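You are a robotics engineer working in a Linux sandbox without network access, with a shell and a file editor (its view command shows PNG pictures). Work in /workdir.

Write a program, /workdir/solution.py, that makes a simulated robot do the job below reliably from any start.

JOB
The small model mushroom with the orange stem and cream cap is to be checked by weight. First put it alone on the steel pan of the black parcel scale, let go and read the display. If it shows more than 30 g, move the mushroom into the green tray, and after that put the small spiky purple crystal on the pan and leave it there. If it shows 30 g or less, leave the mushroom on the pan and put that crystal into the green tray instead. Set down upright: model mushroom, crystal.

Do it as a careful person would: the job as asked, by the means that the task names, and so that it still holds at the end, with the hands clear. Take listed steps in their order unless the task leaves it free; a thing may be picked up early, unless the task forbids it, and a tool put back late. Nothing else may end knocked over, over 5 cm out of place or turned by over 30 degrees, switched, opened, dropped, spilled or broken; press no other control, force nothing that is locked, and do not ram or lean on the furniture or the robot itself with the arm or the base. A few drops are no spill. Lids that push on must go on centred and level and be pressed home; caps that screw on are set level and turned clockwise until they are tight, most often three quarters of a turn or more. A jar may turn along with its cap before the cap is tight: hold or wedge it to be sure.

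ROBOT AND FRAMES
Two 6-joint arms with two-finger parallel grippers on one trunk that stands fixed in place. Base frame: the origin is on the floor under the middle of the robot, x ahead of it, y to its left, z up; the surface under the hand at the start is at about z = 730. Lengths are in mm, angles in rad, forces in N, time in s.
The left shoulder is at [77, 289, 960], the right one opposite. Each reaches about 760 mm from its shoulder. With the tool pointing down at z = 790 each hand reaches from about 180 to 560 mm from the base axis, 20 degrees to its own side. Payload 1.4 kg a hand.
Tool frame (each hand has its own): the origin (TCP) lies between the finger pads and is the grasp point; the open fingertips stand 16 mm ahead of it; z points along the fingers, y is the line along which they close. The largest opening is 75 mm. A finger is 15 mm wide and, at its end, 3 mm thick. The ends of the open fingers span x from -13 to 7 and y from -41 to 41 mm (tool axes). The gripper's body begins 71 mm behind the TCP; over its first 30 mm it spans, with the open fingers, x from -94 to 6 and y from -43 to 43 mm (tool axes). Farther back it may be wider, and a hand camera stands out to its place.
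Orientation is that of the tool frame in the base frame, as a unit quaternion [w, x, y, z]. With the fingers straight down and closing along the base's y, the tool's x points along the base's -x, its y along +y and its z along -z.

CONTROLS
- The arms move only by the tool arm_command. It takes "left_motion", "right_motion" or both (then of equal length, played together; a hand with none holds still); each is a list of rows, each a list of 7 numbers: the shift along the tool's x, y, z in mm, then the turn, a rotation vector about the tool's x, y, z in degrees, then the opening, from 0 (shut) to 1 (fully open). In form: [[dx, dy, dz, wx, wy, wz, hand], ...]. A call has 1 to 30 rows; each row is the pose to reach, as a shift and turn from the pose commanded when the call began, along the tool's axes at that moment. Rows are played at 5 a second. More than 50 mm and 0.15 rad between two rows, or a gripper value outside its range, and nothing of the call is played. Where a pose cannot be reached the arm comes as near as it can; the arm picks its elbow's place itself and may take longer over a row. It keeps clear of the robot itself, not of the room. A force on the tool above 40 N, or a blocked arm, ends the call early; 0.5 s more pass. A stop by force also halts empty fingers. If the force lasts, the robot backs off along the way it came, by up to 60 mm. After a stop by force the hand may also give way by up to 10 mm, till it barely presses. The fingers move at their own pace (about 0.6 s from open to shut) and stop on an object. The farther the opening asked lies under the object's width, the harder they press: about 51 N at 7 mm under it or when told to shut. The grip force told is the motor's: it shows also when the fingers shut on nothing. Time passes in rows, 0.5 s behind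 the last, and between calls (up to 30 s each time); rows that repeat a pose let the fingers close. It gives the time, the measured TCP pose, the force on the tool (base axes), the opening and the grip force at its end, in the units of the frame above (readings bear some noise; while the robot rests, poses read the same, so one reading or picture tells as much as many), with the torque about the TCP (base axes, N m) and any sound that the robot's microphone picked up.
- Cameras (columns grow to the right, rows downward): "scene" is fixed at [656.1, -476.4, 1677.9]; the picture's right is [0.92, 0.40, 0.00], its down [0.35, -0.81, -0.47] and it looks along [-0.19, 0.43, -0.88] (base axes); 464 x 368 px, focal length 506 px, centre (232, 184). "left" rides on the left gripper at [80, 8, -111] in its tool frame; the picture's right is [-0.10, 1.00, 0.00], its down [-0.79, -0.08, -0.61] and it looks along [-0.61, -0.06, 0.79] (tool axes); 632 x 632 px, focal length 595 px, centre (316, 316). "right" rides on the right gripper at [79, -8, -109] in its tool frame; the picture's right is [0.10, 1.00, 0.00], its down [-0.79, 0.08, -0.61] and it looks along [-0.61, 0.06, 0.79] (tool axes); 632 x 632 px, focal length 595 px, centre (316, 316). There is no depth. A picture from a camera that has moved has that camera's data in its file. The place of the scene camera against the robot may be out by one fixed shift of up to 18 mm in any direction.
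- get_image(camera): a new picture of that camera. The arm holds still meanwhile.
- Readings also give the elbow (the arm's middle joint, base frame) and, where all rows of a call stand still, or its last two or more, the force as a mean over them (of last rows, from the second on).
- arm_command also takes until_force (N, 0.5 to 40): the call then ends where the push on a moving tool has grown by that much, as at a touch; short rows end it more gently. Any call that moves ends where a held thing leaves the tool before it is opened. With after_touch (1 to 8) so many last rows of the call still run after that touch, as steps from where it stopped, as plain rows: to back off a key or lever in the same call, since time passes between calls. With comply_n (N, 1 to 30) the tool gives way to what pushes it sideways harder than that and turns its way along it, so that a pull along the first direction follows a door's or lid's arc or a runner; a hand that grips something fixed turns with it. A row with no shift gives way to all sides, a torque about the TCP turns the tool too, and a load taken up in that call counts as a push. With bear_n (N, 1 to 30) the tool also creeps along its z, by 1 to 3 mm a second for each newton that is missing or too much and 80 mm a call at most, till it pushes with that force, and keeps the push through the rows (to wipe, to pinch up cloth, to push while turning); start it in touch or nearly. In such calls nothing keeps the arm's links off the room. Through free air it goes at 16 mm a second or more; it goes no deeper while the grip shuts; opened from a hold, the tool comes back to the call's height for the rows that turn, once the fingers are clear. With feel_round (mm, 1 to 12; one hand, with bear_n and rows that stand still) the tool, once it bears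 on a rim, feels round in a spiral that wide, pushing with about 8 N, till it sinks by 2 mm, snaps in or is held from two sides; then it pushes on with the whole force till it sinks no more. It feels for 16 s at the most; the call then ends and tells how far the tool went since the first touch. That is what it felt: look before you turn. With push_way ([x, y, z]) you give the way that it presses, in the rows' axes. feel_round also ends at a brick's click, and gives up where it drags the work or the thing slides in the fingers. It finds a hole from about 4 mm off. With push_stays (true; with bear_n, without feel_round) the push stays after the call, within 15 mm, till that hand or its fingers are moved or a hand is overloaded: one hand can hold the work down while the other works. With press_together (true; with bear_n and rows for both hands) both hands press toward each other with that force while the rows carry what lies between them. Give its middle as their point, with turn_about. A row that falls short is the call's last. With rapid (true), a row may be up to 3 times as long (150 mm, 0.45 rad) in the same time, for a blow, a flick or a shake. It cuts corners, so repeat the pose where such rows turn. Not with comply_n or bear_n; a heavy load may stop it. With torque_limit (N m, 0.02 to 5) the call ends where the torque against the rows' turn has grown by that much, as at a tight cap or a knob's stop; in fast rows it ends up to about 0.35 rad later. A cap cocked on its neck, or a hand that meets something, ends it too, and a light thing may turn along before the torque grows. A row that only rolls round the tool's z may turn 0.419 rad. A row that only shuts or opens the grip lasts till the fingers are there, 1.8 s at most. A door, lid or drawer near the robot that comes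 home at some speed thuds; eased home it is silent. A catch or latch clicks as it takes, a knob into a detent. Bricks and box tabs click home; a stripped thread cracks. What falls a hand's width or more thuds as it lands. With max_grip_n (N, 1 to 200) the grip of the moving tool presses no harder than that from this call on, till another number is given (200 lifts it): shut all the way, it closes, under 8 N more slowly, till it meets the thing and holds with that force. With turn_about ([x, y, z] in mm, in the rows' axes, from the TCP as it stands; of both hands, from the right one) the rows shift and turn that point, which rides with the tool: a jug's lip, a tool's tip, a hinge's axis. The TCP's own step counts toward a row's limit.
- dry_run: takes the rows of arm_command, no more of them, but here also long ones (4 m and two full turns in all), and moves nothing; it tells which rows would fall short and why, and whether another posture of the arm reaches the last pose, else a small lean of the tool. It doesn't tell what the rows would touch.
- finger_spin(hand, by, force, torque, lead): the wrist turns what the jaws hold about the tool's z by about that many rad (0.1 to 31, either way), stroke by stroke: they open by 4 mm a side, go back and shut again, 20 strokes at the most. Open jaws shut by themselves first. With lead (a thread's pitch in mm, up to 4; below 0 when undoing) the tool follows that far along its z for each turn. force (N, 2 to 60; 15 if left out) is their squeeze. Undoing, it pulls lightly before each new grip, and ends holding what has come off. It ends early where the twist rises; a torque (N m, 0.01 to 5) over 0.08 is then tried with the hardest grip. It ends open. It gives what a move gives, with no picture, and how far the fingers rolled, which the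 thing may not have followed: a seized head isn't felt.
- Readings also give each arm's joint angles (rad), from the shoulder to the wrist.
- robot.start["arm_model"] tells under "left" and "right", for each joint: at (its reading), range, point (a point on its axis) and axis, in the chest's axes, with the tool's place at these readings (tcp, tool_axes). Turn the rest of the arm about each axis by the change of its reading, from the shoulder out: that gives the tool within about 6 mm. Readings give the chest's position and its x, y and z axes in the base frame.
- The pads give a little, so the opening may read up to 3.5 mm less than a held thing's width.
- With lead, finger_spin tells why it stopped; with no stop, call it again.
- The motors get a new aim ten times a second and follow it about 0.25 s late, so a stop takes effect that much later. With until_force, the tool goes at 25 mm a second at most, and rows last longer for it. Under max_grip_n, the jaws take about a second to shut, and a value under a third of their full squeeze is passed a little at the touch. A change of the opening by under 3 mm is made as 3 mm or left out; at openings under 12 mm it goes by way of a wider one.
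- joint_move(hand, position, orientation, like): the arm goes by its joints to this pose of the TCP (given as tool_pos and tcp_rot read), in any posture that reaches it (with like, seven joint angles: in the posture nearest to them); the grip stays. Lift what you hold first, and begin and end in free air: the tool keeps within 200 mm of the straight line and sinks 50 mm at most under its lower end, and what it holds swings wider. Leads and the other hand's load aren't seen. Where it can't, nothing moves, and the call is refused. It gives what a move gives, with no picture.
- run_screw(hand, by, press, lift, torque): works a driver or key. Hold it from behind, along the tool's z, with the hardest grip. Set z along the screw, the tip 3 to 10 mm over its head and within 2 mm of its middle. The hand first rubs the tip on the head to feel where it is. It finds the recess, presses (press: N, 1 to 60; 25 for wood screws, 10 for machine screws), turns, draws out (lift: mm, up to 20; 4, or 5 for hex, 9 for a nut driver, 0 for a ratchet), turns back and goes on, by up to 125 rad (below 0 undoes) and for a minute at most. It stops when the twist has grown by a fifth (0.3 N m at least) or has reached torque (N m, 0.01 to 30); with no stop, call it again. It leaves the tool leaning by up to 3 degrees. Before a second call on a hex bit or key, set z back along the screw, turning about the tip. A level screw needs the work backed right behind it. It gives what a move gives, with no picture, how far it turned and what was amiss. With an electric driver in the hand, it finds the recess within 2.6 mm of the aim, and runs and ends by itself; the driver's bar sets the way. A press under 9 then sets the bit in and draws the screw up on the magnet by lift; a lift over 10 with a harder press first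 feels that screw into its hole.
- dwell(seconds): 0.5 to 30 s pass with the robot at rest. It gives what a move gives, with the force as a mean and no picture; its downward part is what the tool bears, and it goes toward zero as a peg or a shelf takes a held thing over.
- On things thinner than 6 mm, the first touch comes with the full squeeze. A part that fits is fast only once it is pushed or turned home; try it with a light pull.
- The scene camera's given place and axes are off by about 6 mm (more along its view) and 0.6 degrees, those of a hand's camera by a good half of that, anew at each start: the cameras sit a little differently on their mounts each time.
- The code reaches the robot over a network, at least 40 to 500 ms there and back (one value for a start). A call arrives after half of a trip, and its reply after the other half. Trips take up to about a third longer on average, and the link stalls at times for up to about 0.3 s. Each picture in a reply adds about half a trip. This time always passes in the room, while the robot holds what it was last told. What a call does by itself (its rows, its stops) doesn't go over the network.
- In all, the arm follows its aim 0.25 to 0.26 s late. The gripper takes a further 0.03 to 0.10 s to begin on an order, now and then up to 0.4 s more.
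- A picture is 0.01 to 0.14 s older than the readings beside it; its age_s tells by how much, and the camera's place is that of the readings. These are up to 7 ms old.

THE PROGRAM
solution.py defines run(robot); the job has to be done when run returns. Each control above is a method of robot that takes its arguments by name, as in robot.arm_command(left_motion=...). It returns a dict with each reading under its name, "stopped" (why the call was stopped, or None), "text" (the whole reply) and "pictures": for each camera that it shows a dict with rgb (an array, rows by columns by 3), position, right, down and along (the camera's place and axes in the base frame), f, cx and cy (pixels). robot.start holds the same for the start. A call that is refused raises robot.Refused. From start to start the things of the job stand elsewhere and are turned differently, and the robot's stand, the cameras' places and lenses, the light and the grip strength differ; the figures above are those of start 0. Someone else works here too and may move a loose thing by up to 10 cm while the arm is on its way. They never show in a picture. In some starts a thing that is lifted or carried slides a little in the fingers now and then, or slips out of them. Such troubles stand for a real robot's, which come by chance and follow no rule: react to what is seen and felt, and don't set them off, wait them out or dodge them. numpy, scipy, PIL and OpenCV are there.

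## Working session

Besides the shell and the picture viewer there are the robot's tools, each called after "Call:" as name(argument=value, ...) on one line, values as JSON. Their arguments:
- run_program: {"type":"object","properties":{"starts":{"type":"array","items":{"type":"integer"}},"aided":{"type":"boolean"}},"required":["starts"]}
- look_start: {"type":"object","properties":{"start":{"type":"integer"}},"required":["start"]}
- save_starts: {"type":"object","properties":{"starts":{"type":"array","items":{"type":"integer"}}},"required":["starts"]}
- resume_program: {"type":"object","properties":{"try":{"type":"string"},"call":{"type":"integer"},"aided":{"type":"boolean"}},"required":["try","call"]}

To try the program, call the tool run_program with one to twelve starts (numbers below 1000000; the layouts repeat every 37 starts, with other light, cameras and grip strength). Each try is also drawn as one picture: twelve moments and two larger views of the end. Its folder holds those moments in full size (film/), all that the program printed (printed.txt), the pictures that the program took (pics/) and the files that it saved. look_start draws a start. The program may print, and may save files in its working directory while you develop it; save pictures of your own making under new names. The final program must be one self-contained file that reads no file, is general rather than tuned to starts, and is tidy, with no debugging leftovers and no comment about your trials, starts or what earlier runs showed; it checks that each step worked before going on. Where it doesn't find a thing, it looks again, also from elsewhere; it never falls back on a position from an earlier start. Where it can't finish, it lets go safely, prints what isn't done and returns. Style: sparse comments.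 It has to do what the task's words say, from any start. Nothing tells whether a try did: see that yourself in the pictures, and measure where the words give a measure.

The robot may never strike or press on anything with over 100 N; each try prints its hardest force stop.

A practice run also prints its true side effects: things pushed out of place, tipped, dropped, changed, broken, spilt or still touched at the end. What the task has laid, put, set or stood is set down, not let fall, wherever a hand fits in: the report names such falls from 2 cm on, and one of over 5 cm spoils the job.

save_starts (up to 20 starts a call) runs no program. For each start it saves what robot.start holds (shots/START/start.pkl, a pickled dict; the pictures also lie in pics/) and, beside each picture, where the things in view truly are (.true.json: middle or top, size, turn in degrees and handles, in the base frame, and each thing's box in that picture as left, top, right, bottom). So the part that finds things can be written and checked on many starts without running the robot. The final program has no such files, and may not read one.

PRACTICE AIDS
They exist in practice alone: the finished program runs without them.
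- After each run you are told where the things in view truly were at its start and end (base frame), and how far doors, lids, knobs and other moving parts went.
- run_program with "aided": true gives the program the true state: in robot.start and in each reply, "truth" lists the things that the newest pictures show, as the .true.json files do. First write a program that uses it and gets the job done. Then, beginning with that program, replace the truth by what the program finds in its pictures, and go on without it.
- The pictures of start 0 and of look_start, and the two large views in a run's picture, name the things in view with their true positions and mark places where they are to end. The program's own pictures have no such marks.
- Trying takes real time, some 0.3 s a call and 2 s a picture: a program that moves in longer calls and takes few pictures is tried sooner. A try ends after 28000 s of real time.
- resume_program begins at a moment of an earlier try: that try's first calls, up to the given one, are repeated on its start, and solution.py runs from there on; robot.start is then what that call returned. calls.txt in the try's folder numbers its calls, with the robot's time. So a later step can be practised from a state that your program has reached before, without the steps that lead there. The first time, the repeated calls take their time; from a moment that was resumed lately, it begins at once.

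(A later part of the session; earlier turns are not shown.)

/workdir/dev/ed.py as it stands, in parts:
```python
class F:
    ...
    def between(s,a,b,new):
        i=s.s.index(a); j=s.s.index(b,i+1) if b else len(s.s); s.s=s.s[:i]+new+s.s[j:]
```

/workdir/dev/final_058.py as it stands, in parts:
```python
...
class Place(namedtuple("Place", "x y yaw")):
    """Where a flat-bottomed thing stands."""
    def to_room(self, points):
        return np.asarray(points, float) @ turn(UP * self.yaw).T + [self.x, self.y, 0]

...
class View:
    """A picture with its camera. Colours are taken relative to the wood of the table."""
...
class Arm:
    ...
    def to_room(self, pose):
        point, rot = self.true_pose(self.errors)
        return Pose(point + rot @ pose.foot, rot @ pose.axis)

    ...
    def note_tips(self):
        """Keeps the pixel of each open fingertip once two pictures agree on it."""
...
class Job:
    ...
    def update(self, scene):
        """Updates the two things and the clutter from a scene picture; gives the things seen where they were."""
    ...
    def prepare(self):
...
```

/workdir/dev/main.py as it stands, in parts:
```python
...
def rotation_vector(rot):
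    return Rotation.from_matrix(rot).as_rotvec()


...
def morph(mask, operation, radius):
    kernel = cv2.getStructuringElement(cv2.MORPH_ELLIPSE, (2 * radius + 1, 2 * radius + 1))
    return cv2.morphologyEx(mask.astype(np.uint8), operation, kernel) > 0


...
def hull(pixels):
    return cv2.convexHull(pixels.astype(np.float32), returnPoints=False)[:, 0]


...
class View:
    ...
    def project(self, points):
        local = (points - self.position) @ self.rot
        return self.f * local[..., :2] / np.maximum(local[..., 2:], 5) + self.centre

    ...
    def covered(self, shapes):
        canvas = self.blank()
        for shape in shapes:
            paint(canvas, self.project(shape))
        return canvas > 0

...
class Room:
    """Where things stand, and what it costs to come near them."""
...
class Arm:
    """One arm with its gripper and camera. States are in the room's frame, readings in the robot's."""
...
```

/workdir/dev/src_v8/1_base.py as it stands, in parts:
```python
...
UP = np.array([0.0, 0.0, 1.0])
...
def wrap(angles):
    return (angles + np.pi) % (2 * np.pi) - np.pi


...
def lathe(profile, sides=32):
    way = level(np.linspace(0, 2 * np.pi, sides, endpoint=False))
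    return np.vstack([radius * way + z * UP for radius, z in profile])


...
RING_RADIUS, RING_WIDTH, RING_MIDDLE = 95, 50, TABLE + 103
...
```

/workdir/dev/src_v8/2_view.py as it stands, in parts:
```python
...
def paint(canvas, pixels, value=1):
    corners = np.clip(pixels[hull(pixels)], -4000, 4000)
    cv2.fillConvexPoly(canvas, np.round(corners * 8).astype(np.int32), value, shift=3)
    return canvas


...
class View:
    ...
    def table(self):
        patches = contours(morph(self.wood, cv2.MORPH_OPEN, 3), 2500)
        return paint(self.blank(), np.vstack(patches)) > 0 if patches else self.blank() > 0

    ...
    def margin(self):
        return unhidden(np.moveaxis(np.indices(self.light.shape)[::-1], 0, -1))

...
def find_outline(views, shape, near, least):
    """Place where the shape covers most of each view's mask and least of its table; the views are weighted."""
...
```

View /tmp/m.png

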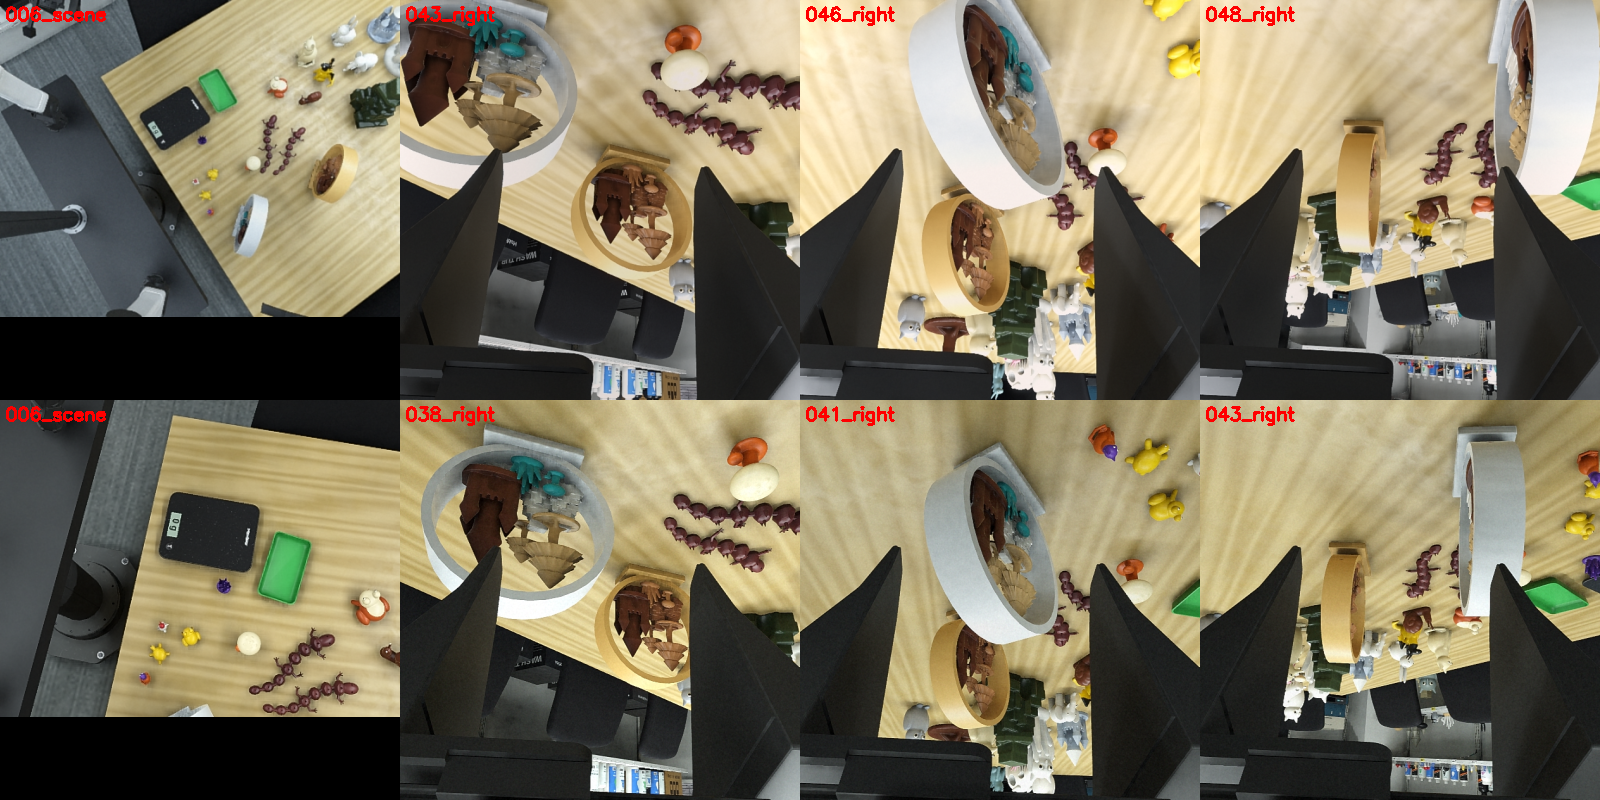

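```bash
cd /workdir; cat runs/059_start467/pics/043_right.json; ls shots | head -3; cat > dev/replay.py <<'E'
import sys, glob, json, pickle, os
sys.path.insert(0, '/workdir/dev')
import numpy as np, cv2
import main as M
from PIL import Image
np.set_printoptions(precision=1, suppress=True, linewidth=200)
START = pickle.load(open(sorted(glob.glob('/workdir/shots/*/start.pkl'))[0], 'rb'))
def load(f):
    j = json.load(open(f[:-4] + '.json')); j['rgb'] = np.array(Image.open(f).convert('RGB')); j['file'] = f
    return j
print(START.keys(), {k: v for k, v in START['pictures']['right'].items() if k != 'rgb'}, START['arm_model']['right'])
E
python3 dev/replay.py; ls shots | wc -l; ls runs | wc -l
```

```text
{"position": [249.2, -54.8, 1085.1], "right": [0.5431, 0.8374, -0.0611], "down": [0.3959, -0.1912, 0.8982], "along": [0.7405, -0.512, -0.4354], "f": 595.3, "cx": 316.0, "cy": 316.0, "age_s": 0.042}0
1
10
dict_keys(['stopped', 'text', 'time_s', 'left_tool_pos', 'left_tcp_rot', 'left_wrist_force', 'left_ft_torque', 'left_grip_width', 'left_grasp_force', 'left_joint angles', 'left_elbow', 'right_tool_pos', 'right_tcp_rot', 'right_wrist_force', 'right_ft_torque', 'right_grip_width', 'right_grasp_force', 'right_joint angles', 'right_elbow', 'chest position', 'chest axes', 'pictures', 'arm_model']) {'position': array([ 224.7, -555.7, 1058.2]), 'right': array([-0.1,  1. , -0. ]), 'down': array([0.8, 0.1, 0.6]), 'along': array([ 0.6,  0. , -0.8]), 'f': 595.3, 'cx': 316.0, 'cy': 316.0, 'age_s': 0.039} {'at': [-0.70825, 0.41888, 0.0, 1.43745, 1.27584, 1.57917, -0.70511], 'range': [[-2.58309, 3.01942], [-1.53589, 2.05949], [0.0, 0.0], [0.03491, 3.05433], [-1.53589, 1.53589], [0.03491, 3.10669], [-2.05949, 2.05949]], 'point': [[60.0, -300.0, -40.9], [75.2, -313.0, 0.0], [75.2, -313.0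, 0.0], [156.8, -382.8, 241.2], [348.1, -546.8, 229.7], [378.6, -572.9, 156.1], [348.7, -547.7, 120.4]], 'axis': [[0.0, 0.0, 1.0], [0.6505, 0.7595, 0.0], [0.0, 0.0, 0.0], [0.6505, 0.7595, 0.0], [0.6505, 0.7595, 0.0], [-0.7594, 0.6505, -0.0093], [0.0016, -0.0124, -0.9999]], 'slides': [False, False, False, False, False, False, False], 'tcp': [304.9, -549.2, -10.6], 'tool_axes': [[-1.0, 0.0032, -0.0017], [0.0032, 0.9999, -0.0124], [0.0016, -0.0124, -0.9999]]}
180
210
```

```bash
cd /workdir; cat > /tmp/a.py <<'E'
import sys, glob, pickle, os
sys.path.insert(0, '/workdir/dev')
import numpy as np, main as M
np.set_printoptions(precision=2, suppress=True, linewidth=200)
print(sorted(int(x) for x in os.listdir('/workdir/shots')))
class R: pass
for f in sorted(glob.glob('/workdir/shots/*/start.pkl'))[:10]:
    r = R(); r.start = pickle.load(open(f,'rb'))
    a = M.Arm(r,'right',M.Room()); print(f, a.eye, M.rotation_vector(a.eye_rot), a.chain.base, r.start['chest position'])
E
python3 /tmp/a.py; ls runs | tr '\n' ' '
```

```text
[0, 1, 2, 3, 4, 5, 6, 7, 8, 9, 10, 11, 12, 13, 14, 15, 16, 17, 18, 19, 20, 21, 22, 23, 24, 25, 26, 37, 38, 39, 40, 41, 42, 43, 44, 45, 46, 47, 48, 49, 86, 111, 112, 113, 114, 115, 116, 117, 118, 119, 120, 121, 122, 123, 124, 125, 126, 127, 128, 129, 148, 149, 150, 151, 152, 153, 154, 155, 156, 157, 158, 159, 160, 161, 162, 163, 164, 165, 166, 167, 192, 193, 194, 195, 196, 197, 198, 199, 200, 201, 202, 203, 204, 205, 206, 207, 208, 209, 210, 211, 222, 223, 224, 225, 226, 227, 228, 229, 230, 231, 239, 240, 241, 242, 243, 244, 245, 246, 247, 248, 262, 263, 264, 265, 266, 267, 268, 269, 270, 271, 272, 273, 274, 275, 276, 277, 278, 279, 280, 281, 303, 304, 305, 306, 307, 308, 309, 310, 311, 312, 313, 314, 315, 316, 317, 318, 319, 320, 321, 322, 333, 334, 335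, 336, 337, 338, 339, 340, 341, 342, 343, 344, 345, 346, 347, 355, 356, 357, 358, 359]
/workdir/shots/0/start.pkl [  79.85   -8.23 -108.87] [-0.53 -0.48  1.42] [  60.  -299.8  960.1] [-0.0, 0.2, 960.1]
/workdir/shots/1/start.pkl [  80.97   -8.34 -111.12] [-0.53 -0.48  1.41] [  59.8 -300.   960. ] [-0.2, -0.0, 960.0]
/workdir/shots/10/start.pkl [  81.37   -8.33 -110.82] [-0.54 -0.48  1.42] [  60.  -299.9  959.8] [-0.0, 0.1, 959.8]
/workdir/shots/11/start.pkl [  81.13   -8.43 -110.85] [-0.53 -0.49  1.41] [  59.9 -300.1  960. ] [-0.1, -0.1, 960.0]
/workdir/shots/111/start.pkl [  81.09   -8.63 -110.86] [-0.53 -0.49  1.42] [  59.9 -300.   960.1] [-0.1, 0.0, 960.1]
/workdir/shots/112/start.pkl [  81.09   -8.43 -110.96] [-0.53 -0.49  1.42] [  59.9 -300.1  959.8] [-0.1, -0.1, 959.8]
/workdir/shots/113/start.pkl [  80.65   -8.11 -110.9 ] [-0.53 -0.49  1.41] [  60.  -300.   960.1] [-0.0, -0.0, 960.1]
/workdir/shots/114/start.pkl [  80.95   -8.38 -110.86] [-0.53 -0.48  1.41] [  60.  -300.   960.1] [0.0, 0.0, 960.1]
/workdir/shots/115/start.pkl [  81.31   -8.37 -110.86] [-0.53 -0.48  1.42] [  59.9 -300.1  960. ] [-0.1, -0.1, 960.0]
/workdir/shots/116/start.pkl [  81.17   -8.45 -110.59] [-0.54 -0.48  1.41] [  59.8 -300.   960. ] [-0.2, 0.0, 960.0]
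003_start6 004_start6 005_start12 005_start15 005_start2 005_start7 006_start13 007_start14 008_start0 008_start12 008_start6 009_start1 009_start10 009_start11 009_start2 009_start3 009_start4 009_start5 009_start7 009_start8 009_start9 010_start10 010_start13 010_start15 010_start17 010_start20 010_start22 010_start26 010_start9 011_start9 012_start10 012_start13 012_start15 012_start17 012_start20 012_start22 012_start26 013_start14 013_start22 013_start26 014_start0 014_start16 014_start18 014_start9 015_start19 015_start21 015_start23 015_start24 015_start25 015_start38 016_start40 016_start41 017_start41 018_start41 019_start40 019_start41 019_start42 019_start43 020_start41 020_start42 020_start44 020_start45 021_start46 021_start47 021_start48 021_start49 021_start50 021_start51 022_start52 022_start54 022_start56 022_start58 022_start60 022_start63 023_start54 024_start53 024_start54 024_start55 024_start56 025_start54 026_start56 027_start100 027_start74 027_start75 027_start76 027_start77 027_start78 027_start79 027_start80 027_start81 027_start96 028_start82 028_start83 028_start84 028_start85 028_start86 028_start87 028_start88 028_start89 028_start90 028_start91 028_start92 028_start94 036_start111 036_start113 036_start116 036_start118 037_start113 037_start118 038_start123 038_start154 038_start246 038_start264 038_start269 038_start307 038_start310 038_start346 038_start84 038_start86 039_start160 039_start209 039_start275 040_start160 040_start207 040_start209 041_start222 041_start225 041_start227 041_start231 041_start240 041_start248 041_start337 042_start248 043_start248 044_start248 045_start248 046_start227 046_start248 046_start371 046_start376 046_start383 046_start390 046_start394 046_start396 047_start27 047_start28 047_start29 047_start30 047_start32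 047_start33 047_start34 047_start35 047_start36 048_start28 049_start13 049_start16 049_start20 049_start21 050_start28 051_start28 052_start398 052_start407 052_start409 052_start411 052_start413 052_start415 052_start417 052_start419 052_start421 052_start423 052_start425 052_start427 053_start427 054_start1 054_start11 054_start17 054_start19 054_start24 054_start3 054_start30 054_start7 055_start1 055_start14 055_start27 055_start33 056_start1 057_start1 058_start408 058_start410 058_start412 058_start414 058_start416 058_start418 058_start420 058_start422 058_start424 058_start426 058_start429 058_start433 059_start467 059_start469 059_start471 059_start472 059_start473 059_start474 059_start476 059_start477 059_start478 059_start479 059_start480 
```

```bash
cd /workdir; cat > dev/replay.py <<'E'
import sys, glob, json, pickle, os, copy
sys.path.insert(0, '/workdir/dev')
import numpy as np, cv2
import final_058 as M
from PIL import Image
np.set_printoptions(precision=1, suppress=True, linewidth=200)
START = pickle.load(open('/workdir/shots/112/start.pkl', 'rb'))
def load(f):
    j = json.load(open(f[:-4] + '.json')); j['rgb'] = np.array(Image.open(f).convert('RGB')); j['file'] = f
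    return j
class Fake:
    Refused = KeyError
    def __init__(s, d):
        s.start = START
        s.files = [f for f in sorted(glob.glob(d + '/pics/*.png')) if '/000_' not in f]
    def get_image(s, camera):
        while camera not in s.files[0]:
            raise RuntimeError('flow differs')
        return {'pictures': {camera: load(s.files.pop(0))}}
_V = M.View.__init__
def vi(s, p, w=None): _V(s, p, w); s.file = p.get('file')
M.View.__init__ = vi
M.Arm.follow = M.Arm.travel = lambda *a: None
def one(d):
    r = Fake(d); j = M.Job(r); got = {}
    for a in j.arms:
        a.tips, a.tips_seen = {}, []
        a.view = M.View(load(f'{d}/pics/000_{a.side}.png')); a.rot = a.view.rot @ a.eye_rot.T; a.point = a.view.position - a.rot @ a.eye; a.note_tips()
    up = j.update
    j.update = lambda scene: got.update(scene=scene)
    try: j.prepare()
    except Exception as e:
        print(d, 'ERR', repr(e)); return
    sc = j.room.scale; true = M.Place(*sc.to_room([0, -455, 0])[:2], sc.yaw + np.radians(38))
    e = j.room.ring and (np.array(j.room.ring) - true) * [1, 1, 57.3]
    print(d[-14:], len(j.overviews), e, flush=True)
    return dict(run=d, scale=tuple(sc), tray=tuple(j.room.tray), true=tuple(true), views=[dict(file=v.file, position=v.position, rot=v.rot, ref=v.reference) for v in [got['scene']] + j.overviews])
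if __name__ == '__main__':
    from multiprocessing import Pool
    cv2.setNumThreads(1)
    old = pickle.load(open('/workdir/dev/ring.pkl', 'rb')) if os.path.exists('/workdir/dev/ring.pkl') else {}
    with Pool(2) as p: old.update({x['run']: x for x in p.map(one, sys.argv[1:], 1) if x})
    pickle.dump(old, open('/workdir/dev/ring.pkl', 'wb'))
E
export OMP_NUM_THREADS=1 OPENBLAS_NUM_THREADS=1; time python3 dev/replay.py runs/05[289]_* runs/047_* runs/046_* runs/041_* runs/054_* runs/055_* runs/049_* runs/038_* runs/028_* runs/027_*
```

```text
s/052_start407 2 [-5.5  2.  -3. ]
s/052_start398 2 [ 0.4 -1.4 -1.6]
s/052_start409 2 [-5.3 -0.  -1.6]
s/052_start411 2 [-6.8 -1.1 -1.2]
s/052_start413 2 [ 3.7 -0.6 -2.1]
s/052_start415 2 [-3.5  3.3  4.1]
s/052_start417 2 [-0.8  0.9 -3.2]
s/052_start419 2 [ 0.2 -2.2 -1.6]
s/052_start421 2 [ 2.   2.4 -5.6]
s/052_start423 2 [-3.7  0.6  2.5]
s/052_start425 2 [-4.4  0.7 -4.9]
s/052_start427 2 [-0.7 -1.  -3.1]
s/058_start408 2 [ 0.2  4.  -2.8]
s/058_start410 2 [-3.5 -0.  -0.5]
s/058_start412 2 [-3.5 -0.2 -4.5]
s/058_start414 2 [-1.1  0.5 -1.6]
s/058_start416 2 [-3.6  4.9 -2.5]
s/058_start418 2 [-2.8 -0.6 -0.9]
s/058_start420 2 [-0.5 -2.6 -0.4]
s/058_start422 2 [-6.  -2.  -3.8]
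s/058_start424 2 [-2.9  1.  -1.7]
s/058_start426 2 [-1.6  1.5 -2.5]
s/058_start429 2 [-3.3  1.1 -4.2]
s/058_start433 2 [ 0.7 -0.3 -4.7]
s/059_start469 2 [ 2.2 -0.3 -6.3]
s/059_start467 5 None
s/059_start471 2 [ 5.1 -6.1 -1.5]
s/059_start472 2 [-0.3  1.6  0.1]
s/059_start474 2 [ 1.4 -3.8 -4.1]
s/059_start476 2 [-7.7 -2.   0.3]
s/059_start473 5 None
s/059_start477 2 [ 1.3  1.7 -3.1]
s/059_start478 2 [-5.7  1.  -6. ]
s/059_start479 2 [ 1.6  1.8 -1.5]
s/059_start480 2 [-0.7 -5.5 -1.5]
ns/047_start27 2 [ 2.9 -0.7  0.1]
ns/047_start28 2 [-4.3  0.4 -1.7]
ns/047_start29 2 [-1.5  4.5  1.7]
ns/047_start30 2 [-1.5 -3.5 -3.1]
ns/047_start32 2 [-5.2 -2.9 -2.1]
ns/047_start33 2 [-2.   2.8 -1.3]
ns/047_start34 2 [ 0.5 -3.4 -5.9]
ns/047_start35 2 [-1.3 -0.3 -1.3]
ns/047_start36 2 [-5.2  1.8  1.6]
s/046_start227 2 [-4.1 -1.2 -5.8]
s/046_start248 2 [ 0.7 -4.6 -5.3]
s/046_start371 2 [-6.4 -1.6 -3. ]
s/046_start376 2 [-1.5  0.1 -2.8]
s/046_start383 2 [-0.3 -0.  -1.9]
s/046_start390 2 [ 1.7 -6.7 -3.1]
s/046_start394 2 [ 0.1 -3.  -2.4]
s/046_start396 2 [-1.4  6.4 -1. ]
s/041_start222 2 [-3.2  0.7 -3.7]
s/041_start225 2 [-3.  -0.1 -0.6]
s/041_start227 2 [-2.4 -0.4 -6. ]
s/041_start231 2 [ 1.1  1.9 -4.9]
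s/041_start240 2 [-10.9   1.2  -3.7]
s/041_start248 2 [ 1.4 -2.  -5.3]
s/041_start337 2 [ 0.1 -3.2 -4. ]
uns/054_start1 2 [-6.1 -0.7 -2.7]
ns/054_start11 2 [-0.2  0.5 -2. ]
ns/054_start17 2 [-3.9 -0.6 -3.7]
runs/054_start19 ERR RuntimeError('flow differs')
ns/054_start24 2 [-2.7 -4.5 -4. ]
uns/054_start3 2 [-2.3 -0.8 -1.4]
ns/054_start30 2 [-1.  -3.7 -3. ]
uns/054_start7 2 [ 3.6 -4.9 -2.9]
uns/055_start1 2 [-6.2 -1.1 -2.9]
ns/055_start14 2 [-2.6  2.5 -6.3]
ns/055_start27 2 [ 1.  -0.9  0.7]
ns/055_start33 2 [-1.9  3.4 -1.2]
ns/049_start13 2 [-4.5  1.  -5.1]
ns/049_start16 2 [ 1.2 -1.4 -3.7]
ns/049_start20 2 [ 2.7 -4.  -1.7]
ns/049_start21 2 [ 0.4 -1.1 -0.7]
s/038_start123 2 [ 0.6 -5.3 -1.9]
s/038_start154 2 [ 5.9 -5.6 -3.7]
s/038_start246 2 [-7.9  1.5  0.4]
s/038_start264 2 [-3.2  1.3 -4.1]
s/038_start269 2 [ 0.2 -1.9 -3.8]
s/038_start307 2 [-2.3  1.3  0.6]
s/038_start310 2 [-0.9  3.8 -3. ]
s/038_start346 2 [-1.4 -2.  -0.3]
ns/038_start84 2 [-1.3 -1.4 -1.1]
ns/038_start86 2 [-3.1 -5.7  2.8]
ns/028_start82 2 [-7.6  2.4  0.5]
ns/028_start83 2 [11.7 -3.   1.1]
ns/028_start84 2 [-0.9 -1.5 -0.7]
ns/028_start85 2 [ 0.9 -3.2 -1.2]
runs/028_start86 ERR RuntimeError('flow differs')
ns/028_start87 2 [-2.5  6.8  3.7]
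ns/028_start88 2 [ 3.   1.3 -6.3]
ns/028_start89 2 [-4.7  2.2 -0.5]
ns/028_start90 2 [ 1.1 -0.4  0.1]
ns/028_start91 2 [-2.8 -2.7 -6. ]
ns/028_start92 2 [-0.8 -9.2 -3.4]
ns/028_start94 2 [ 2.  -1.6  0.7]
s/027_start100 2 [-1.4  1.1 -2.6]
ns/027_start74 2 [-4.6  3.5 -2.3]
ns/027_start75 2 [-3.4 -4.4 -3.5]
ns/027_start76 2 [-0.6 -2.6 -3.4]
ns/027_start77 2 [-2.1 -1.  -2.2]
ns/027_start78 2 [-4.4 -2.6  0.4]
ns/027_start79 2 [-6.5  4.8 -3.7]
ns/027_start80 2 [-0.4  2.9 -1.8]
ns/027_start81 2 [ 2.7 -0.1  0.9]
ns/027_start96 2 [ 1.8 -2.3 -2.5]
real	1m57.929s
user	3m46.715s
sys	0m1.647s
```

```bash
cd /workdir; cat > dev/rv.py <<'E'
import sys, pickle, json
sys.path.insert(0, '/workdir/dev')
import numpy as np, cv2, main as M
from PIL import Image
np.set_printoptions(precision=2, suppress=True, linewidth=200)
D = pickle.load(open('/workdir/dev/ring.pkl', 'rb'))
def mk(v):
    f = '/workdir/' + v['file']; j = json.load(open(f[:-4] + '.json')); j['rgb'] = np.array(Image.open(f).convert('RGB'))
    w = M.View(j, v['ref']); w.position, w.rot = v['position'], v['rot']; return w
def views(r): return [mk(v) for v in D[r]['views']]
E
cat > /tmp/a.py <<'E'
import sys; sys.path.insert(0,'/workdir/dev')
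from rv import *
rows=[]
for r in sys.argv[1:]:
    row=[]
    for v in views(r)[:4]:
        im=v.rgb.copy()//2
        im[v.white]=(0,255,255); im[v.wood]+=np.uint8([90,0,0])
        sh=M.Place(*D[r]['true']).to_room(M.RING_SHAPE)
        p=v.project(sh); cv2.polylines(im,[np.int32(p[M.hull(p)])],True,(255,255,0),2)
        log=np.log(v.smooth+10)-v.reference
        c=v.covered([sh])&(v.light>-0.5)&(cv2.cvtColor(v.rgb,cv2.COLOR_RGB2HSV)[...,1]<40)
        if c.any(): print(r,np.exp(v.reference)-10, 'light',np.percentile(v.light[c],[10,50,90]),'red',np.percentile((log[...,0]-v.light)[c],[10,50,90]),'blue',np.percentile((log[...,2]-v.light)[c],[10,50,90]))
        row.append(cv2.resize(im,(400,400)))
    rows.append(np.hstack(row))
Image.fromarray(np.vstack(rows)).save('/tmp/m.png')
E
python3 /tmp/a.py runs/059_start467 runs/059_start473
```

```text
runs/059_start467 [187.66 176.47 134.1 ] light [-0.25  0.18  0.27] red [-0.13 -0.11 -0.08] blue [0.24 0.28 0.3 ]
runs/059_start467 [225.75 205.98 162.27] light [-0.39 -0.22  0.2 ] red [-0.13 -0.09 -0.06] blue [0.16 0.21 0.26]
runs/059_start467 [203.27 185.18 146.05] light [-0.1   0.08  0.15] red [-0.1  -0.1  -0.07] blue [0.21 0.23 0.24]
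runs/059_start467 [201.52 183.72 142.4 ] light [-0.39 -0.16  0.21] red [-0.13 -0.08 -0.05] blue [0.18 0.22 0.27]
runs/059_start473 [187.32 169.09 116.97] light [-0.09  0.2   0.3 ] red [-0.16 -0.13 -0.1 ] blue [0.27 0.34 0.35]
runs/059_start473 [183.76 169.72 124.04] light [-0.36 -0.14  0.3 ] red [-0.14 -0.11 -0.08] blue [0.2  0.25 0.29]
runs/059_start473 [203.37 188.1  138.13] light [-0.1   0.04  0.28] red [-0.13 -0.12 -0.08] blue [0.24 0.28 0.29]
runs/059_start473 [201.42 185.66 133.8 ] light [-0.37 -0.14  0.29] red [-0.14 -0.11 -0.08] blue [0.21 0.27 0.31]
```

View /tmp/m.png

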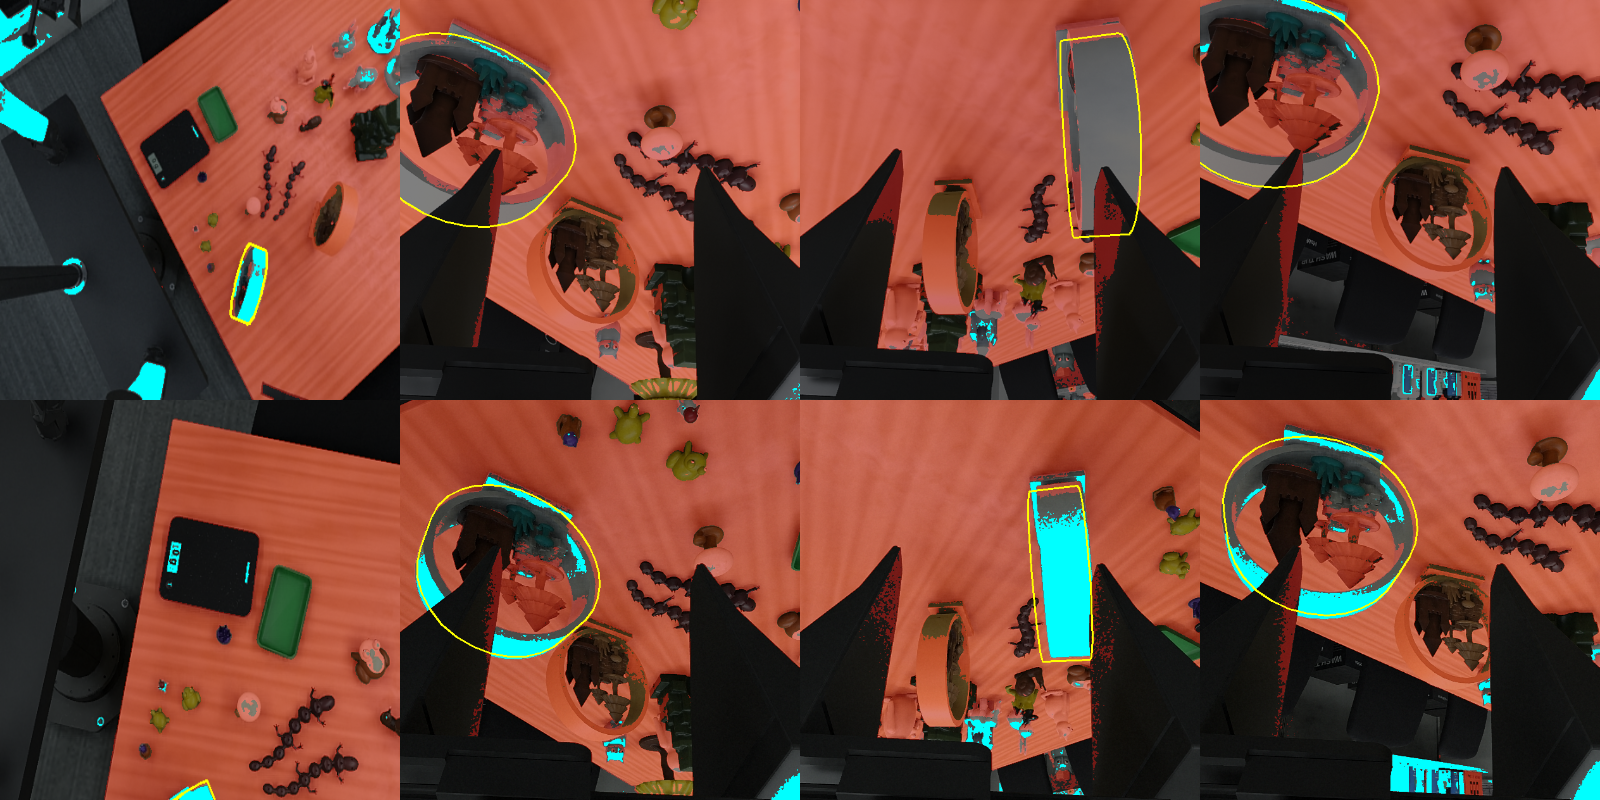

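```bash
cd /workdir; cat > /tmp/a.py <<'E'
import sys; sys.path.insert(0,'/workdir/dev')
from rv import *
out=[]
for r in D:
    vs=views(r)
    for i in (0,2):
        v=vs[i]
        sh=M.Place(*D[r]['true']).to_room(M.RING_SHAPE)
        log=np.log(v.smooth+10)-v.reference; red=log[...,0]-v.light; blue=log[...,2]-v.light
        c0=v.covered([sh])
        c=M.morph(c0,cv2.MORPH_ERODE,3 if i==0 else 12)&(v.light>-0.2)&(blue>0.1)
        w=v.wood&~M.morph(c0,cv2.MORPH_DILATE,15)&(v.light>-0.2)&M.morph(v.wood,cv2.MORPH_ERODE,4)
        if c.sum()>100: out.append((r[5:],i,np.r_[v.reference[1]-v.reference[2],v.reference[0]-v.reference[1],np.percentile(blue[c],[10,50]),np.median(red[c]),np.percentile((blue-red)[c],[10,50]),np.percentile(blue[w],[95,99]),np.percentile((blue-red)[w],[95,99])]))
out.sort(key=lambda o:o[2][3])
print('G-B R-G | ring blue10 50 red50 b-r 10 50 | wood blue 95 99 b-r 95 99')
for o in out[:22]+out[22::15]: print(*o)
A=np.array([o[2] for o in out]); print(np.corrcoef(A[:,0],A[:,3])[0,1],np.corrcoef(A[:,0]+A[:,1],A[:,6])[0,1]); print(np.percentile(A,[0,5,50,95,100],axis=0))
print(np.percentile(A[:,5]/(A[:,0]+A[:,1]),[0,1,5,50,100]),np.percentile(A[:,10]/(A[:,0]+A[:,1]),[0,50,95,99,100]))
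print(np.percentile(A[:,2]/(A[:,0]),[0,1,5,50,100]),np.percentile(A[:,8]/(A[:,0]),[0,50,95,99,100]))
E
python3 /tmp/a.py
```

```text
G-B R-G | ring blue10 50 red50 b-r 10 50 | wood blue 95 99 b-r 95 99
059_start467 2 [ 0.22  0.09  0.21  0.23 -0.1   0.29  0.33  0.09  0.13  0.11  0.17]
052_start411 2 [ 0.24  0.04  0.24  0.25 -0.11  0.29  0.36  0.1   0.13  0.13  0.17]
052_start411 0 [ 0.25  0.06  0.25  0.26 -0.11  0.33  0.37  0.09  0.11  0.11  0.15]
052_start423 2 [ 0.26  0.09  0.26  0.26 -0.09  0.34  0.35  0.1   0.12  0.13  0.18]
041_start240 2 [ 0.19  0.07  0.19  0.26 -0.12  0.27  0.38  0.07  0.12  0.1   0.19]
046_start394 0 [ 0.27  0.07  0.26  0.27 -0.08  0.33  0.35  0.07  0.11  0.1   0.15]
058_start412 2 [ 0.26  0.07  0.25  0.27 -0.1   0.32  0.38  0.11  0.14  0.13  0.17]
028_start83 2 [ 0.24  0.01  0.24  0.27 -0.12  0.27  0.39  0.09  0.11  0.12  0.15]
052_start419 2 [ 0.25  0.11  0.26  0.28 -0.11  0.35  0.38  0.1   0.13  0.13  0.19]
027_start80 2 [ 0.29  0.08  0.24  0.28 -0.1   0.33  0.38  0.09  0.13  0.12  0.16]
041_start231 2 [ 0.28  0.08  0.24  0.28 -0.11  0.33  0.39  0.09  0.12  0.12  0.16]
059_start467 0 [ 0.26  0.06  0.26  0.28 -0.11  0.35  0.39  0.1   0.13  0.13  0.16]
046_start394 2 [ 0.26  0.11  0.27  0.28 -0.12  0.38  0.4   0.09  0.12  0.12  0.16]
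059_start478 2 [ 0.3   0.12  0.22  0.28 -0.12  0.31  0.4   0.08  0.1   0.15  0.18]
059_start473 2 [ 0.29  0.07  0.25  0.28 -0.12  0.35  0.4   0.09  0.12  0.13  0.17]
049_start20 2 [ 0.29  0.09  0.25  0.29 -0.11  0.34  0.39  0.07  0.1   0.1   0.14]
054_start17 2 [ 0.3   0.09  0.27  0.29 -0.11  0.36  0.4   0.1   0.13  0.13  0.17]
054_start11 2 [ 0.29  0.09  0.26  0.29 -0.11  0.35  0.4   0.09  0.11  0.11  0.14]
058_start420 2 [ 0.26  0.07  0.26  0.29 -0.12  0.37  0.41  0.08  0.1   0.1   0.15]
047_start28 2 [ 0.25  0.04  0.26  0.29 -0.12  0.35  0.41  0.1   0.13  0.13  0.16]
058_start412 0 [ 0.3   0.09  0.29  0.29 -0.1   0.37  0.39  0.08  0.12  0.1   0.15]
038_start154 2 [ 0.32  0.16  0.27  0.29 -0.12  0.37  0.41  0.08  0.11  0.11  0.15]
059_start471 2 [ 0.28  0.12  0.27  0.29 -0.13  0.39  0.43  0.09  0.12  0.12  0.16]
028_start85 2 [ 0.31  0.13  0.27  0.3  -0.12  0.39  0.43  0.09  0.11  0.12  0.15]
059_start474 2 [ 0.3   0.07  0.29  0.31 -0.12  0.39  0.43  0.1   0.12  0.12  0.16]
038_start84 2 [ 0.34  0.14  0.29  0.31 -0.13  0.42  0.45  0.09  0.12  0.12  0.16]
052_start409 2 [ 0.34  0.09  0.29  0.32 -0.13  0.42  0.45  0.1   0.13  0.14  0.18]
041_start227 2 [ 0.33  0.1   0.29  0.32 -0.13  0.41  0.46  0.1   0.13  0.14  0.18]
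052_start407 0 [ 0.34  0.1   0.28  0.33 -0.13  0.39  0.46  0.08  0.11  0.11  0.14]
052_start415 0 [ 0.31  0.1   0.28  0.34 -0.13  0.39  0.47  0.08  0.11  0.1   0.14]
058_start429 0 [ 0.38  0.13  0.31  0.34 -0.13  0.42  0.47  0.08  0.12  0.11  0.17]
052_start417 0 [ 0.29  0.08  0.34  0.35 -0.15  0.48  0.5   0.1   0.15  0.13  0.21]
028_start85 0 [ 0.35  0.12  0.31  0.36 -0.14  0.42  0.5   0.11  0.14  0.14  0.18]
027_start96 0 [ 0.42  0.16  0.31  0.37 -0.14  0.42  0.51  0.09  0.11  0.11  0.14]
046_start396 0 [ 0.41  0.2   0.37  0.38 -0.15  0.52  0.53  0.1   0.12  0.12  0.16]
0.8007954831902987 0.6510463338006062
[[ 0.19 -0.03  0.19  0.23 -0.17  0.27  0.33  0.05  0.08  0.08  0.1 ]
 [ 0.26  0.05  0.25  0.28 -0.15  0.33  0.38  0.07  0.1   0.09  0.13]
 [ 0.34  0.11  0.29  0.33 -0.13  0.41  0.46  0.09  0.12  0.12  0.16]
 [ 0.41  0.18  0.34  0.38 -0.1   0.47  0.52  0.11  0.14  0.15  0.2 ]
 [ 0.46  0.28  0.39  0.41 -0.04  0.52  0.57  0.16  0.18  0.22  0.24]]
[0.56 0.63 0.72 0.92 1.71] [0.17 0.38 0.55 0.67 0.7 ]
[0.64 0.69 0.75 0.88 1.22] [0.21 0.36 0.5  0.6  0.62]
```

```bash
cd /workdir; cat > dev/e43.py <<'E'
from ed import F
with F('src/1_base.py') as f:
    f.between('RING_SHAPE = ', '\n\ndef posed', '''RING_SHAPE, RING_HOLE = (lathe([(radius, -RING_WIDTH / 2), (radius, RING_WIDTH / 2)])[:, [0, 2, 1]] + RING_MIDDLE * UP
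                         for radius in (RING_RADIUS, RING_RADIUS - 7))
''')
with F('src/2_view.py') as f:
    f.r('self.white = self.grey & (blue > 0.26) & (light > -0.15)', 'self.white = self.grey & ~self.wood & (light > -0.3)')
    f.r('''def find_outline(views, shape, near, least):
    """Place where the shape covers most of each view's mask and least of its table; the views are weighted."""
''', '''def find_outline(views, shape, near, least, hole=None):
    """Place where the shape, less its hole, covers most of each weighted view's mask and least of its table."""
''')
    f.between('    def cost(x):\n        placed', '    steps = (-70', '''    def silhouette(view, votes, points):
        return paint(np.zeros(votes.shape, np.uint8), view.project(points) / 2 - 0.25) > 0

    def cost(x):
        place, total = Place(x[0], x[1], x[2] / 100), 0.0
        for view, votes in maps:
            cover = silhouette(view, votes, place.to_room(shape))
            if hole is not None:
                front, back = (silhouette(view, votes, end) for end in np.split(place.to_room(hole), 2))
                cover &= ~(front & back)
            total -= float(votes[cover].sum())
        return total

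''')
E
cd dev; python3 e43.py; python3 build.py; cd ..; cat > dev/t7.py <<'E'
import sys, time; sys.path.insert(0,'/workdir/dev')
from rv import *
from multiprocessing import Pool
cv2.setNumThreads(1)
MODE=sys.argv[1]
def pale(v, to):
    k=to/(v.reference[0]-v.reference[2]); g=v.rgb.mean(2,keepdims=True)
    w=M.View(dict(rgb=np.clip(g+k*(v.rgb-g),0,255),position=v.position,right=v.rot[:,0],down=v.rot[:,1],along=v.rot[:,2],f=v.f,cx=v.centre[0]+.5,cy=v.centre[1]+.5))
    return w
def sat(v,k):
    g=v.rgb.mean(2,keepdims=True)
    return M.View(dict(rgb=np.clip(g+k*(v.rgb-g),0,255),position=v.position,right=v.rot[:,0],down=v.rot[:,1],along=v.rot[:,2],f=v.f,cx=v.centre[0]+.5,cy=v.centre[1]+.5))
def one(r):
    vs=views(r)[:3]
    if 'pale' in MODE: vs=[sat(v,0.8) for v in vs]
    if 'rich' in MODE: vs=[sat(v,1.2) for v in vs]
    s=vs[0]
    L=[(s, s.white & M.morph(s.table(), cv2.MORPH_DILATE, 10), 1)]+[(v, v.white & (v.margin() > -120), 0.5) for v in vs[1:]]
    if 'hand' in MODE: L=L[1:]
    best=[0]; mn=M.minimize
    def m2(*a,**k):
        f=mn(*a,**k); best.append(f.fun); return f
    M.minimize=m2; t=time.process_time()
    p=M.find_outline(L,M.RING_SHAPE,np.array([D[r]['scale'][0],-300,730]),-1e9,M.RING_HOLE)
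    M.minimize=mn
    e=np.full(3,999.) if p is None else np.array(p)-D[r]['true']; e[2]=np.degrees(M.wrap(2*e[2])/2)
    return r[5:],np.r_[e,-min(best),time.process_time()-t]
with Pool(2) as p: out=p.map(one,list(D),1)
A=np.array([o[1] for o in out]); print(MODE); print(np.percentile(A,[0,5,50,95,100],axis=0))
for o in sorted(out,key=lambda o:o[1][3])[:4]: print(*o)
print([o[0] for o in out if np.hypot(*o[1][:2])>15 or abs(o[1][2])>9])
E
export OMP_NUM_THREADS=1 OPENBLAS_NUM_THREADS=1; for m in plain hand pale palehand rich; do python3 dev/t7.py $m; done
```

```text
plain
[[  -10.85    -8.24    -5.92 11281.4      0.53]
 [   -6.27    -5.07    -5.03 13363.83     0.59]
 [   -1.49    -0.15    -1.78 23308.71     0.75]
 [    2.85     4.44     1.37 28138.49     0.97]
 [   12.53     5.64     3.83 30032.85     1.12]]
054_start7 [    3.16    -1.79    -0.88 11281.4      0.79]
059_start473 [   -0.43    -2.      -2.76 11621.34     0.72]
052_start419 [    0.59    -0.74    -1.6  12447.19     0.63]
055_start14 [   -0.61     5.12    -5.76 12699.62     0.61]
[]
hand
[[   -8.4     -5.29    -6.07  7576.8      0.3 ]
 [   -6.08    -3.48    -5.46 10563.02     0.32]
 [   -0.93    -0.03    -2.18 12010.26     0.39]
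 [    4.5      4.43     0.46 13078.84     0.53]
 [   17.49     5.81     4.38 14122.4      0.61]]
041_start240 [  -8.22    2.59   -3.23 7576.8     0.47]
059_start467 [  -2.4    -1.39    1.59 8347.39    0.5 ]
054_start7 [   4.79   -2.78   -2.11 9095.14    0.45]
058_start412 [  -4.      2.14   -5.59 9198.01    0.47]
['028_start83']
pale
[[ -317.07    -9.1     -6.85     0.       0.48]
 [   -6.72    -5.51    -5.49  7915.24     0.61]
 [   -1.58    -0.39    -1.79 19578.43     0.75]
 [    3.15     4.82     1.67 25362.92     0.89]
 [   13.08   243.88    82.75 26732.7      0.95]]
059_start467 [-317.07  243.88   82.75    0.      0.48]
059_start473 [   1.06   -1.14   -2.   3573.38    0.81]
027_start80 [  -1.28    1.85   -0.56 6693.91    0.89]
052_start419 [   0.94   -1.02   -1.22 6723.36    0.63]
['059_start467']
palehand
[[ -150.4     -5.33   -67.46     0.       0.23]
 [   -6.11    -2.94    -5.53  4160.75     0.37]
 [    0.19     0.46    -2.16  9456.24     0.47]
 [    6.45     5.82     0.99 11685.08     0.55]
 [   18.05   423.91    42.65 12735.81     0.62]]
059_start467 [-150.4   177.21   42.65    0.      0.23]
041_start240 [-105.04  423.91  -67.46  775.89    0.51]
027_start80 [   1.85    1.89   -1.81 2380.15    0.55]
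059_start473 [   2.6    -2.07   -3.39 2568.33    0.56]
['058_start412', '059_start467', '041_start240', '028_start83']
rich
[[   -8.36    -5.4     -5.75 12545.67     0.58]
 [   -5.73    -4.29    -4.76 13772.36     0.67]
 [   -1.52     0.05    -1.65 24316.86     0.83]
 [    2.72     4.52     1.48 28781.95     1.07]
 [   12.61     6.23     4.01 30965.66     1.16]]
059_start473 [   -2.05    -1.45    -1.8  12545.67     0.82]
054_start7 [    3.92    -1.93    -1.65 12936.03     0.8 ]
055_start14 [   -0.88     5.23    -5.75 13036.47     0.73]
052_start419 [    0.72     0.05    -1.2  13188.17     0.86]
[]
```

```bash
cd /workdir; cat >> /tmp/a.py <<'E'
print('----')
X=np.c_[np.ones(len(A)),A[:,0],A[:,1]]; c=np.linalg.lstsq(X,A[:,3],rcond=None)[0]; print(c,np.std(X@c-A[:,3]),np.std(A[:,3]))
for p in (0,0.4,0.5,0.6,0.7,1):
    g=np.clip(0.34/A[:,0],1,2.5)**p
    print(p,np.percentile(A[:,2]*g,[0,1,5,50,100]),np.percentile(A[:,3]*g,[0,1,5,50,100]),np.percentile(A[:,8]*g,[50,95,100]))
E
python3 /tmp/a.py | sed -n '/----/,$p'; cat dev/e_scene.py; head -30 dev/t5.py dev/t6.py
```

```text
----
[ 0.13  0.67 -0.24] 0.015986683313860123 0.029829372965726977
0 [0.19 0.22 0.25 0.29 0.39] [0.23 0.26 0.28 0.33 0.41] [0.12 0.14 0.18]
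0.4 [0.23 0.25 0.26 0.3  0.39] [0.27 0.29 0.3  0.33 0.41] [0.13 0.15 0.19]
0.5 [0.24 0.25 0.27 0.3  0.39] [0.29 0.3  0.31 0.33 0.42] [0.13 0.15 0.19]
0.6 [0.24 0.25 0.27 0.31 0.39] [0.3  0.3  0.31 0.34 0.42] [0.13 0.16 0.19]
0.7 [0.24 0.25 0.27 0.31 0.39] [0.3  0.31 0.31 0.34 0.42] [0.13 0.16 0.2 ]
1 [0.25 0.25 0.28 0.32 0.42] [0.3  0.31 0.32 0.35 0.46] [0.13 0.17 0.21]
import sys,pickle,glob,json; sys.path.insert(0,'dev')
from main import *
np.set_printoptions(precision=0,suppress=True,linewidth=170)
print([read_face(f) for f in pickle.load(open('dev/lcd.pkl','rb'))])
for s in sorted(int(p.split('/')[1]) for p in glob.glob('shots/*')):
    d=pickle.load(open(f'shots/{s}/start.pkl','rb')); v=View(d['pictures']['scene'])
    T={t['name']:t for t in json.load(open(f'shots/{s}/pics/000_scene.true.json'))['things'][::-1]}
    sc,tr=find_scale(v),find_tray(v); t=T['finished parts tray']
    off=np.array(tr[:2])-t['centre'][:2]
    def e(p,n): return np.array(p[:2])-T[n]['centre'][:2]-off
    print(s,'off',off,'yaw %.1f'%((np.degrees(tr.yaw)-t['yaw']+90)%180-90),'scale',sc and (e(sc,'parcel scale'),round(float(np.degrees(sc.yaw)),1)),'m',*[e(p,'model mushroom') for p in spot(v,MUSHROOM)],'c',*[e(p,'model crystal') for p in spot(v,CRYSTAL)])
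==> dev/t5.py <==
import sys,pickle,glob,json; sys.path.insert(0,'dev')
from vis0 import *
import t4
t4.SC=slab(220,170,20,17.5); t4.TR=np.vstack([slab(160,90,11,20),slab(155,85,11,6)])
np.set_printoptions(precision=1,suppress=True,linewidth=170)
ss=sorted(int(p.split('/')[1]) for p in glob.glob('shots/*'))
def tip(v,uv):
    u,w=np.round(uv).astype(int); win=v.l[w-35:w+65,u-60:u+60]<-0.75
    lab,_=ndimage.label(win); k=lab[-1,60]
    if not k: return None
    m=lab==k; width=m.sum(1); top=np.argmax(width>=3)
    if top<3 or top>70 or not(9<width[top+10]<26 and 18<width[top+25]<42): return None
    return np.array([u-60+np.nonzero(m[top+3])[0].mean(),w-35+top])
O={'left':[],'right':[]};LC=[]
for s in ss:
    d=pickle.load(open(f'shots/{s}/start.pkl','rb'))
    for h in O:
        v=View(d['pictures'][h]); p=np.array(d[h+'_tool_pos']); R=quat_mat(d[h+'_tcp_rot'])
        P=np.array([[3,-38.5,16],[3,38.5,16.]])@R.T+p
        t=[tip(v,uv) for uv in v.project(P)]
        if t[0] is None or t[1] is None: continue
        r=v.ray(np.array(t)); k=np.linalg.lstsq(np.stack([r[0],-r[1]],1),P[0]-P[1],rcond=None)[0]
        O[h].append(np.r_[((P-r*k[:,None]).mean(0)-v.pos)@R,(v.pos-p)@R])
    if s<16:
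        T=json.load(open(f'shots/{s}/pics/000_scene.true.json'))['things']; tcp=np.array(d['left_tool_pos'])
        x,n=t4.fit(d['pictures']['left'],T,tcp); v=View(d['pictures']['left'])
        Q=turn(np.radians(x[3:])); v.pos=tcp+Q@(v.pos-tcp)+x[:3]; v.rot=Q@v.rot
        c=np.array([t for t in T if t['name']=='parcel scale'][0]['centre'])
        X,Y=np.meshgrid(np.arange(-60,-108,-0.25),np.arange(42,-42,-0.25),indexing='ij')
        uv=v.project(np.stack([X+c[0],Y+c[1],0*X+748],-1)).astype(np.float32); g=cv2.remap(v.l,uv,None,1)>-0.3

==> dev/t6.py <==
import sys,pickle,glob,json; sys.path.insert(0,'dev')
from vis0 import *
L=pickle.load(open('runs/007_start14/log.pkl','rb'))
ims=[]
for e in L:
    if e['kind']!='img': continue
    v=View(e['pic'])
    m=morph((v.a<-0.13)&(v.a>-0.3)&(v.l>-0.5)&(v.b>0.1),cv2.MORPH_OPEN,1); cs=cv2.findContours(m.astype(np.uint8),0,1)[0]; c=max(cs,key=cv2.contourArea)[:,0]
    P=v.on_plane(c,748); (cx,cy),(w,h),an=cv2.minAreaRect(P[:,:2].astype(np.float32)); an=np.radians((an+45)%90-45)
    cx,cy,an=364,90,0; X,Y=np.meshgrid(np.linspace(45,-45,360),np.linspace(65,-65,520),indexing="ij")
    uv=v.project(np.stack([X,Y,0*X],-1)@turn(UP*an).T+[cx,cy,748]).astype(np.float32); g=cv2.remap(v.rgb[...,1],uv,None,2)
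    m=cv2.threshold(g,0,1,cv2.THRESH_OTSU)[1]; c=min(cv2.findContours(m,0,1)[0],key=lambda c:abs(cv2.contourArea(c)-24000)+200*norm(c[:,0].mean(0)-[260,180]))[:,0]
    q=np.float32([c[np.argmax(c@d)] for d in((-1,-1),(1,-1),(1,1),(-1,1))])
    ims.append(cv2.warpPerspective(g,cv2.getPerspectiveTransform(q,np.float32([[0,0],[239,0],[239,95],[0,95]])),(240,96)))
pickle.dump(ims,open('dev/lcd.pkl','wb'))
ims=[np.pad(i,3) for i in ims]+[np.pad(ims[0],3)]
cv2.imwrite('view/a.png',cv2.resize(np.vstack([np.hstack(ims[i:i+8]) for i in range(0,32,8)]),None,fx=.7,fy=.7))
```

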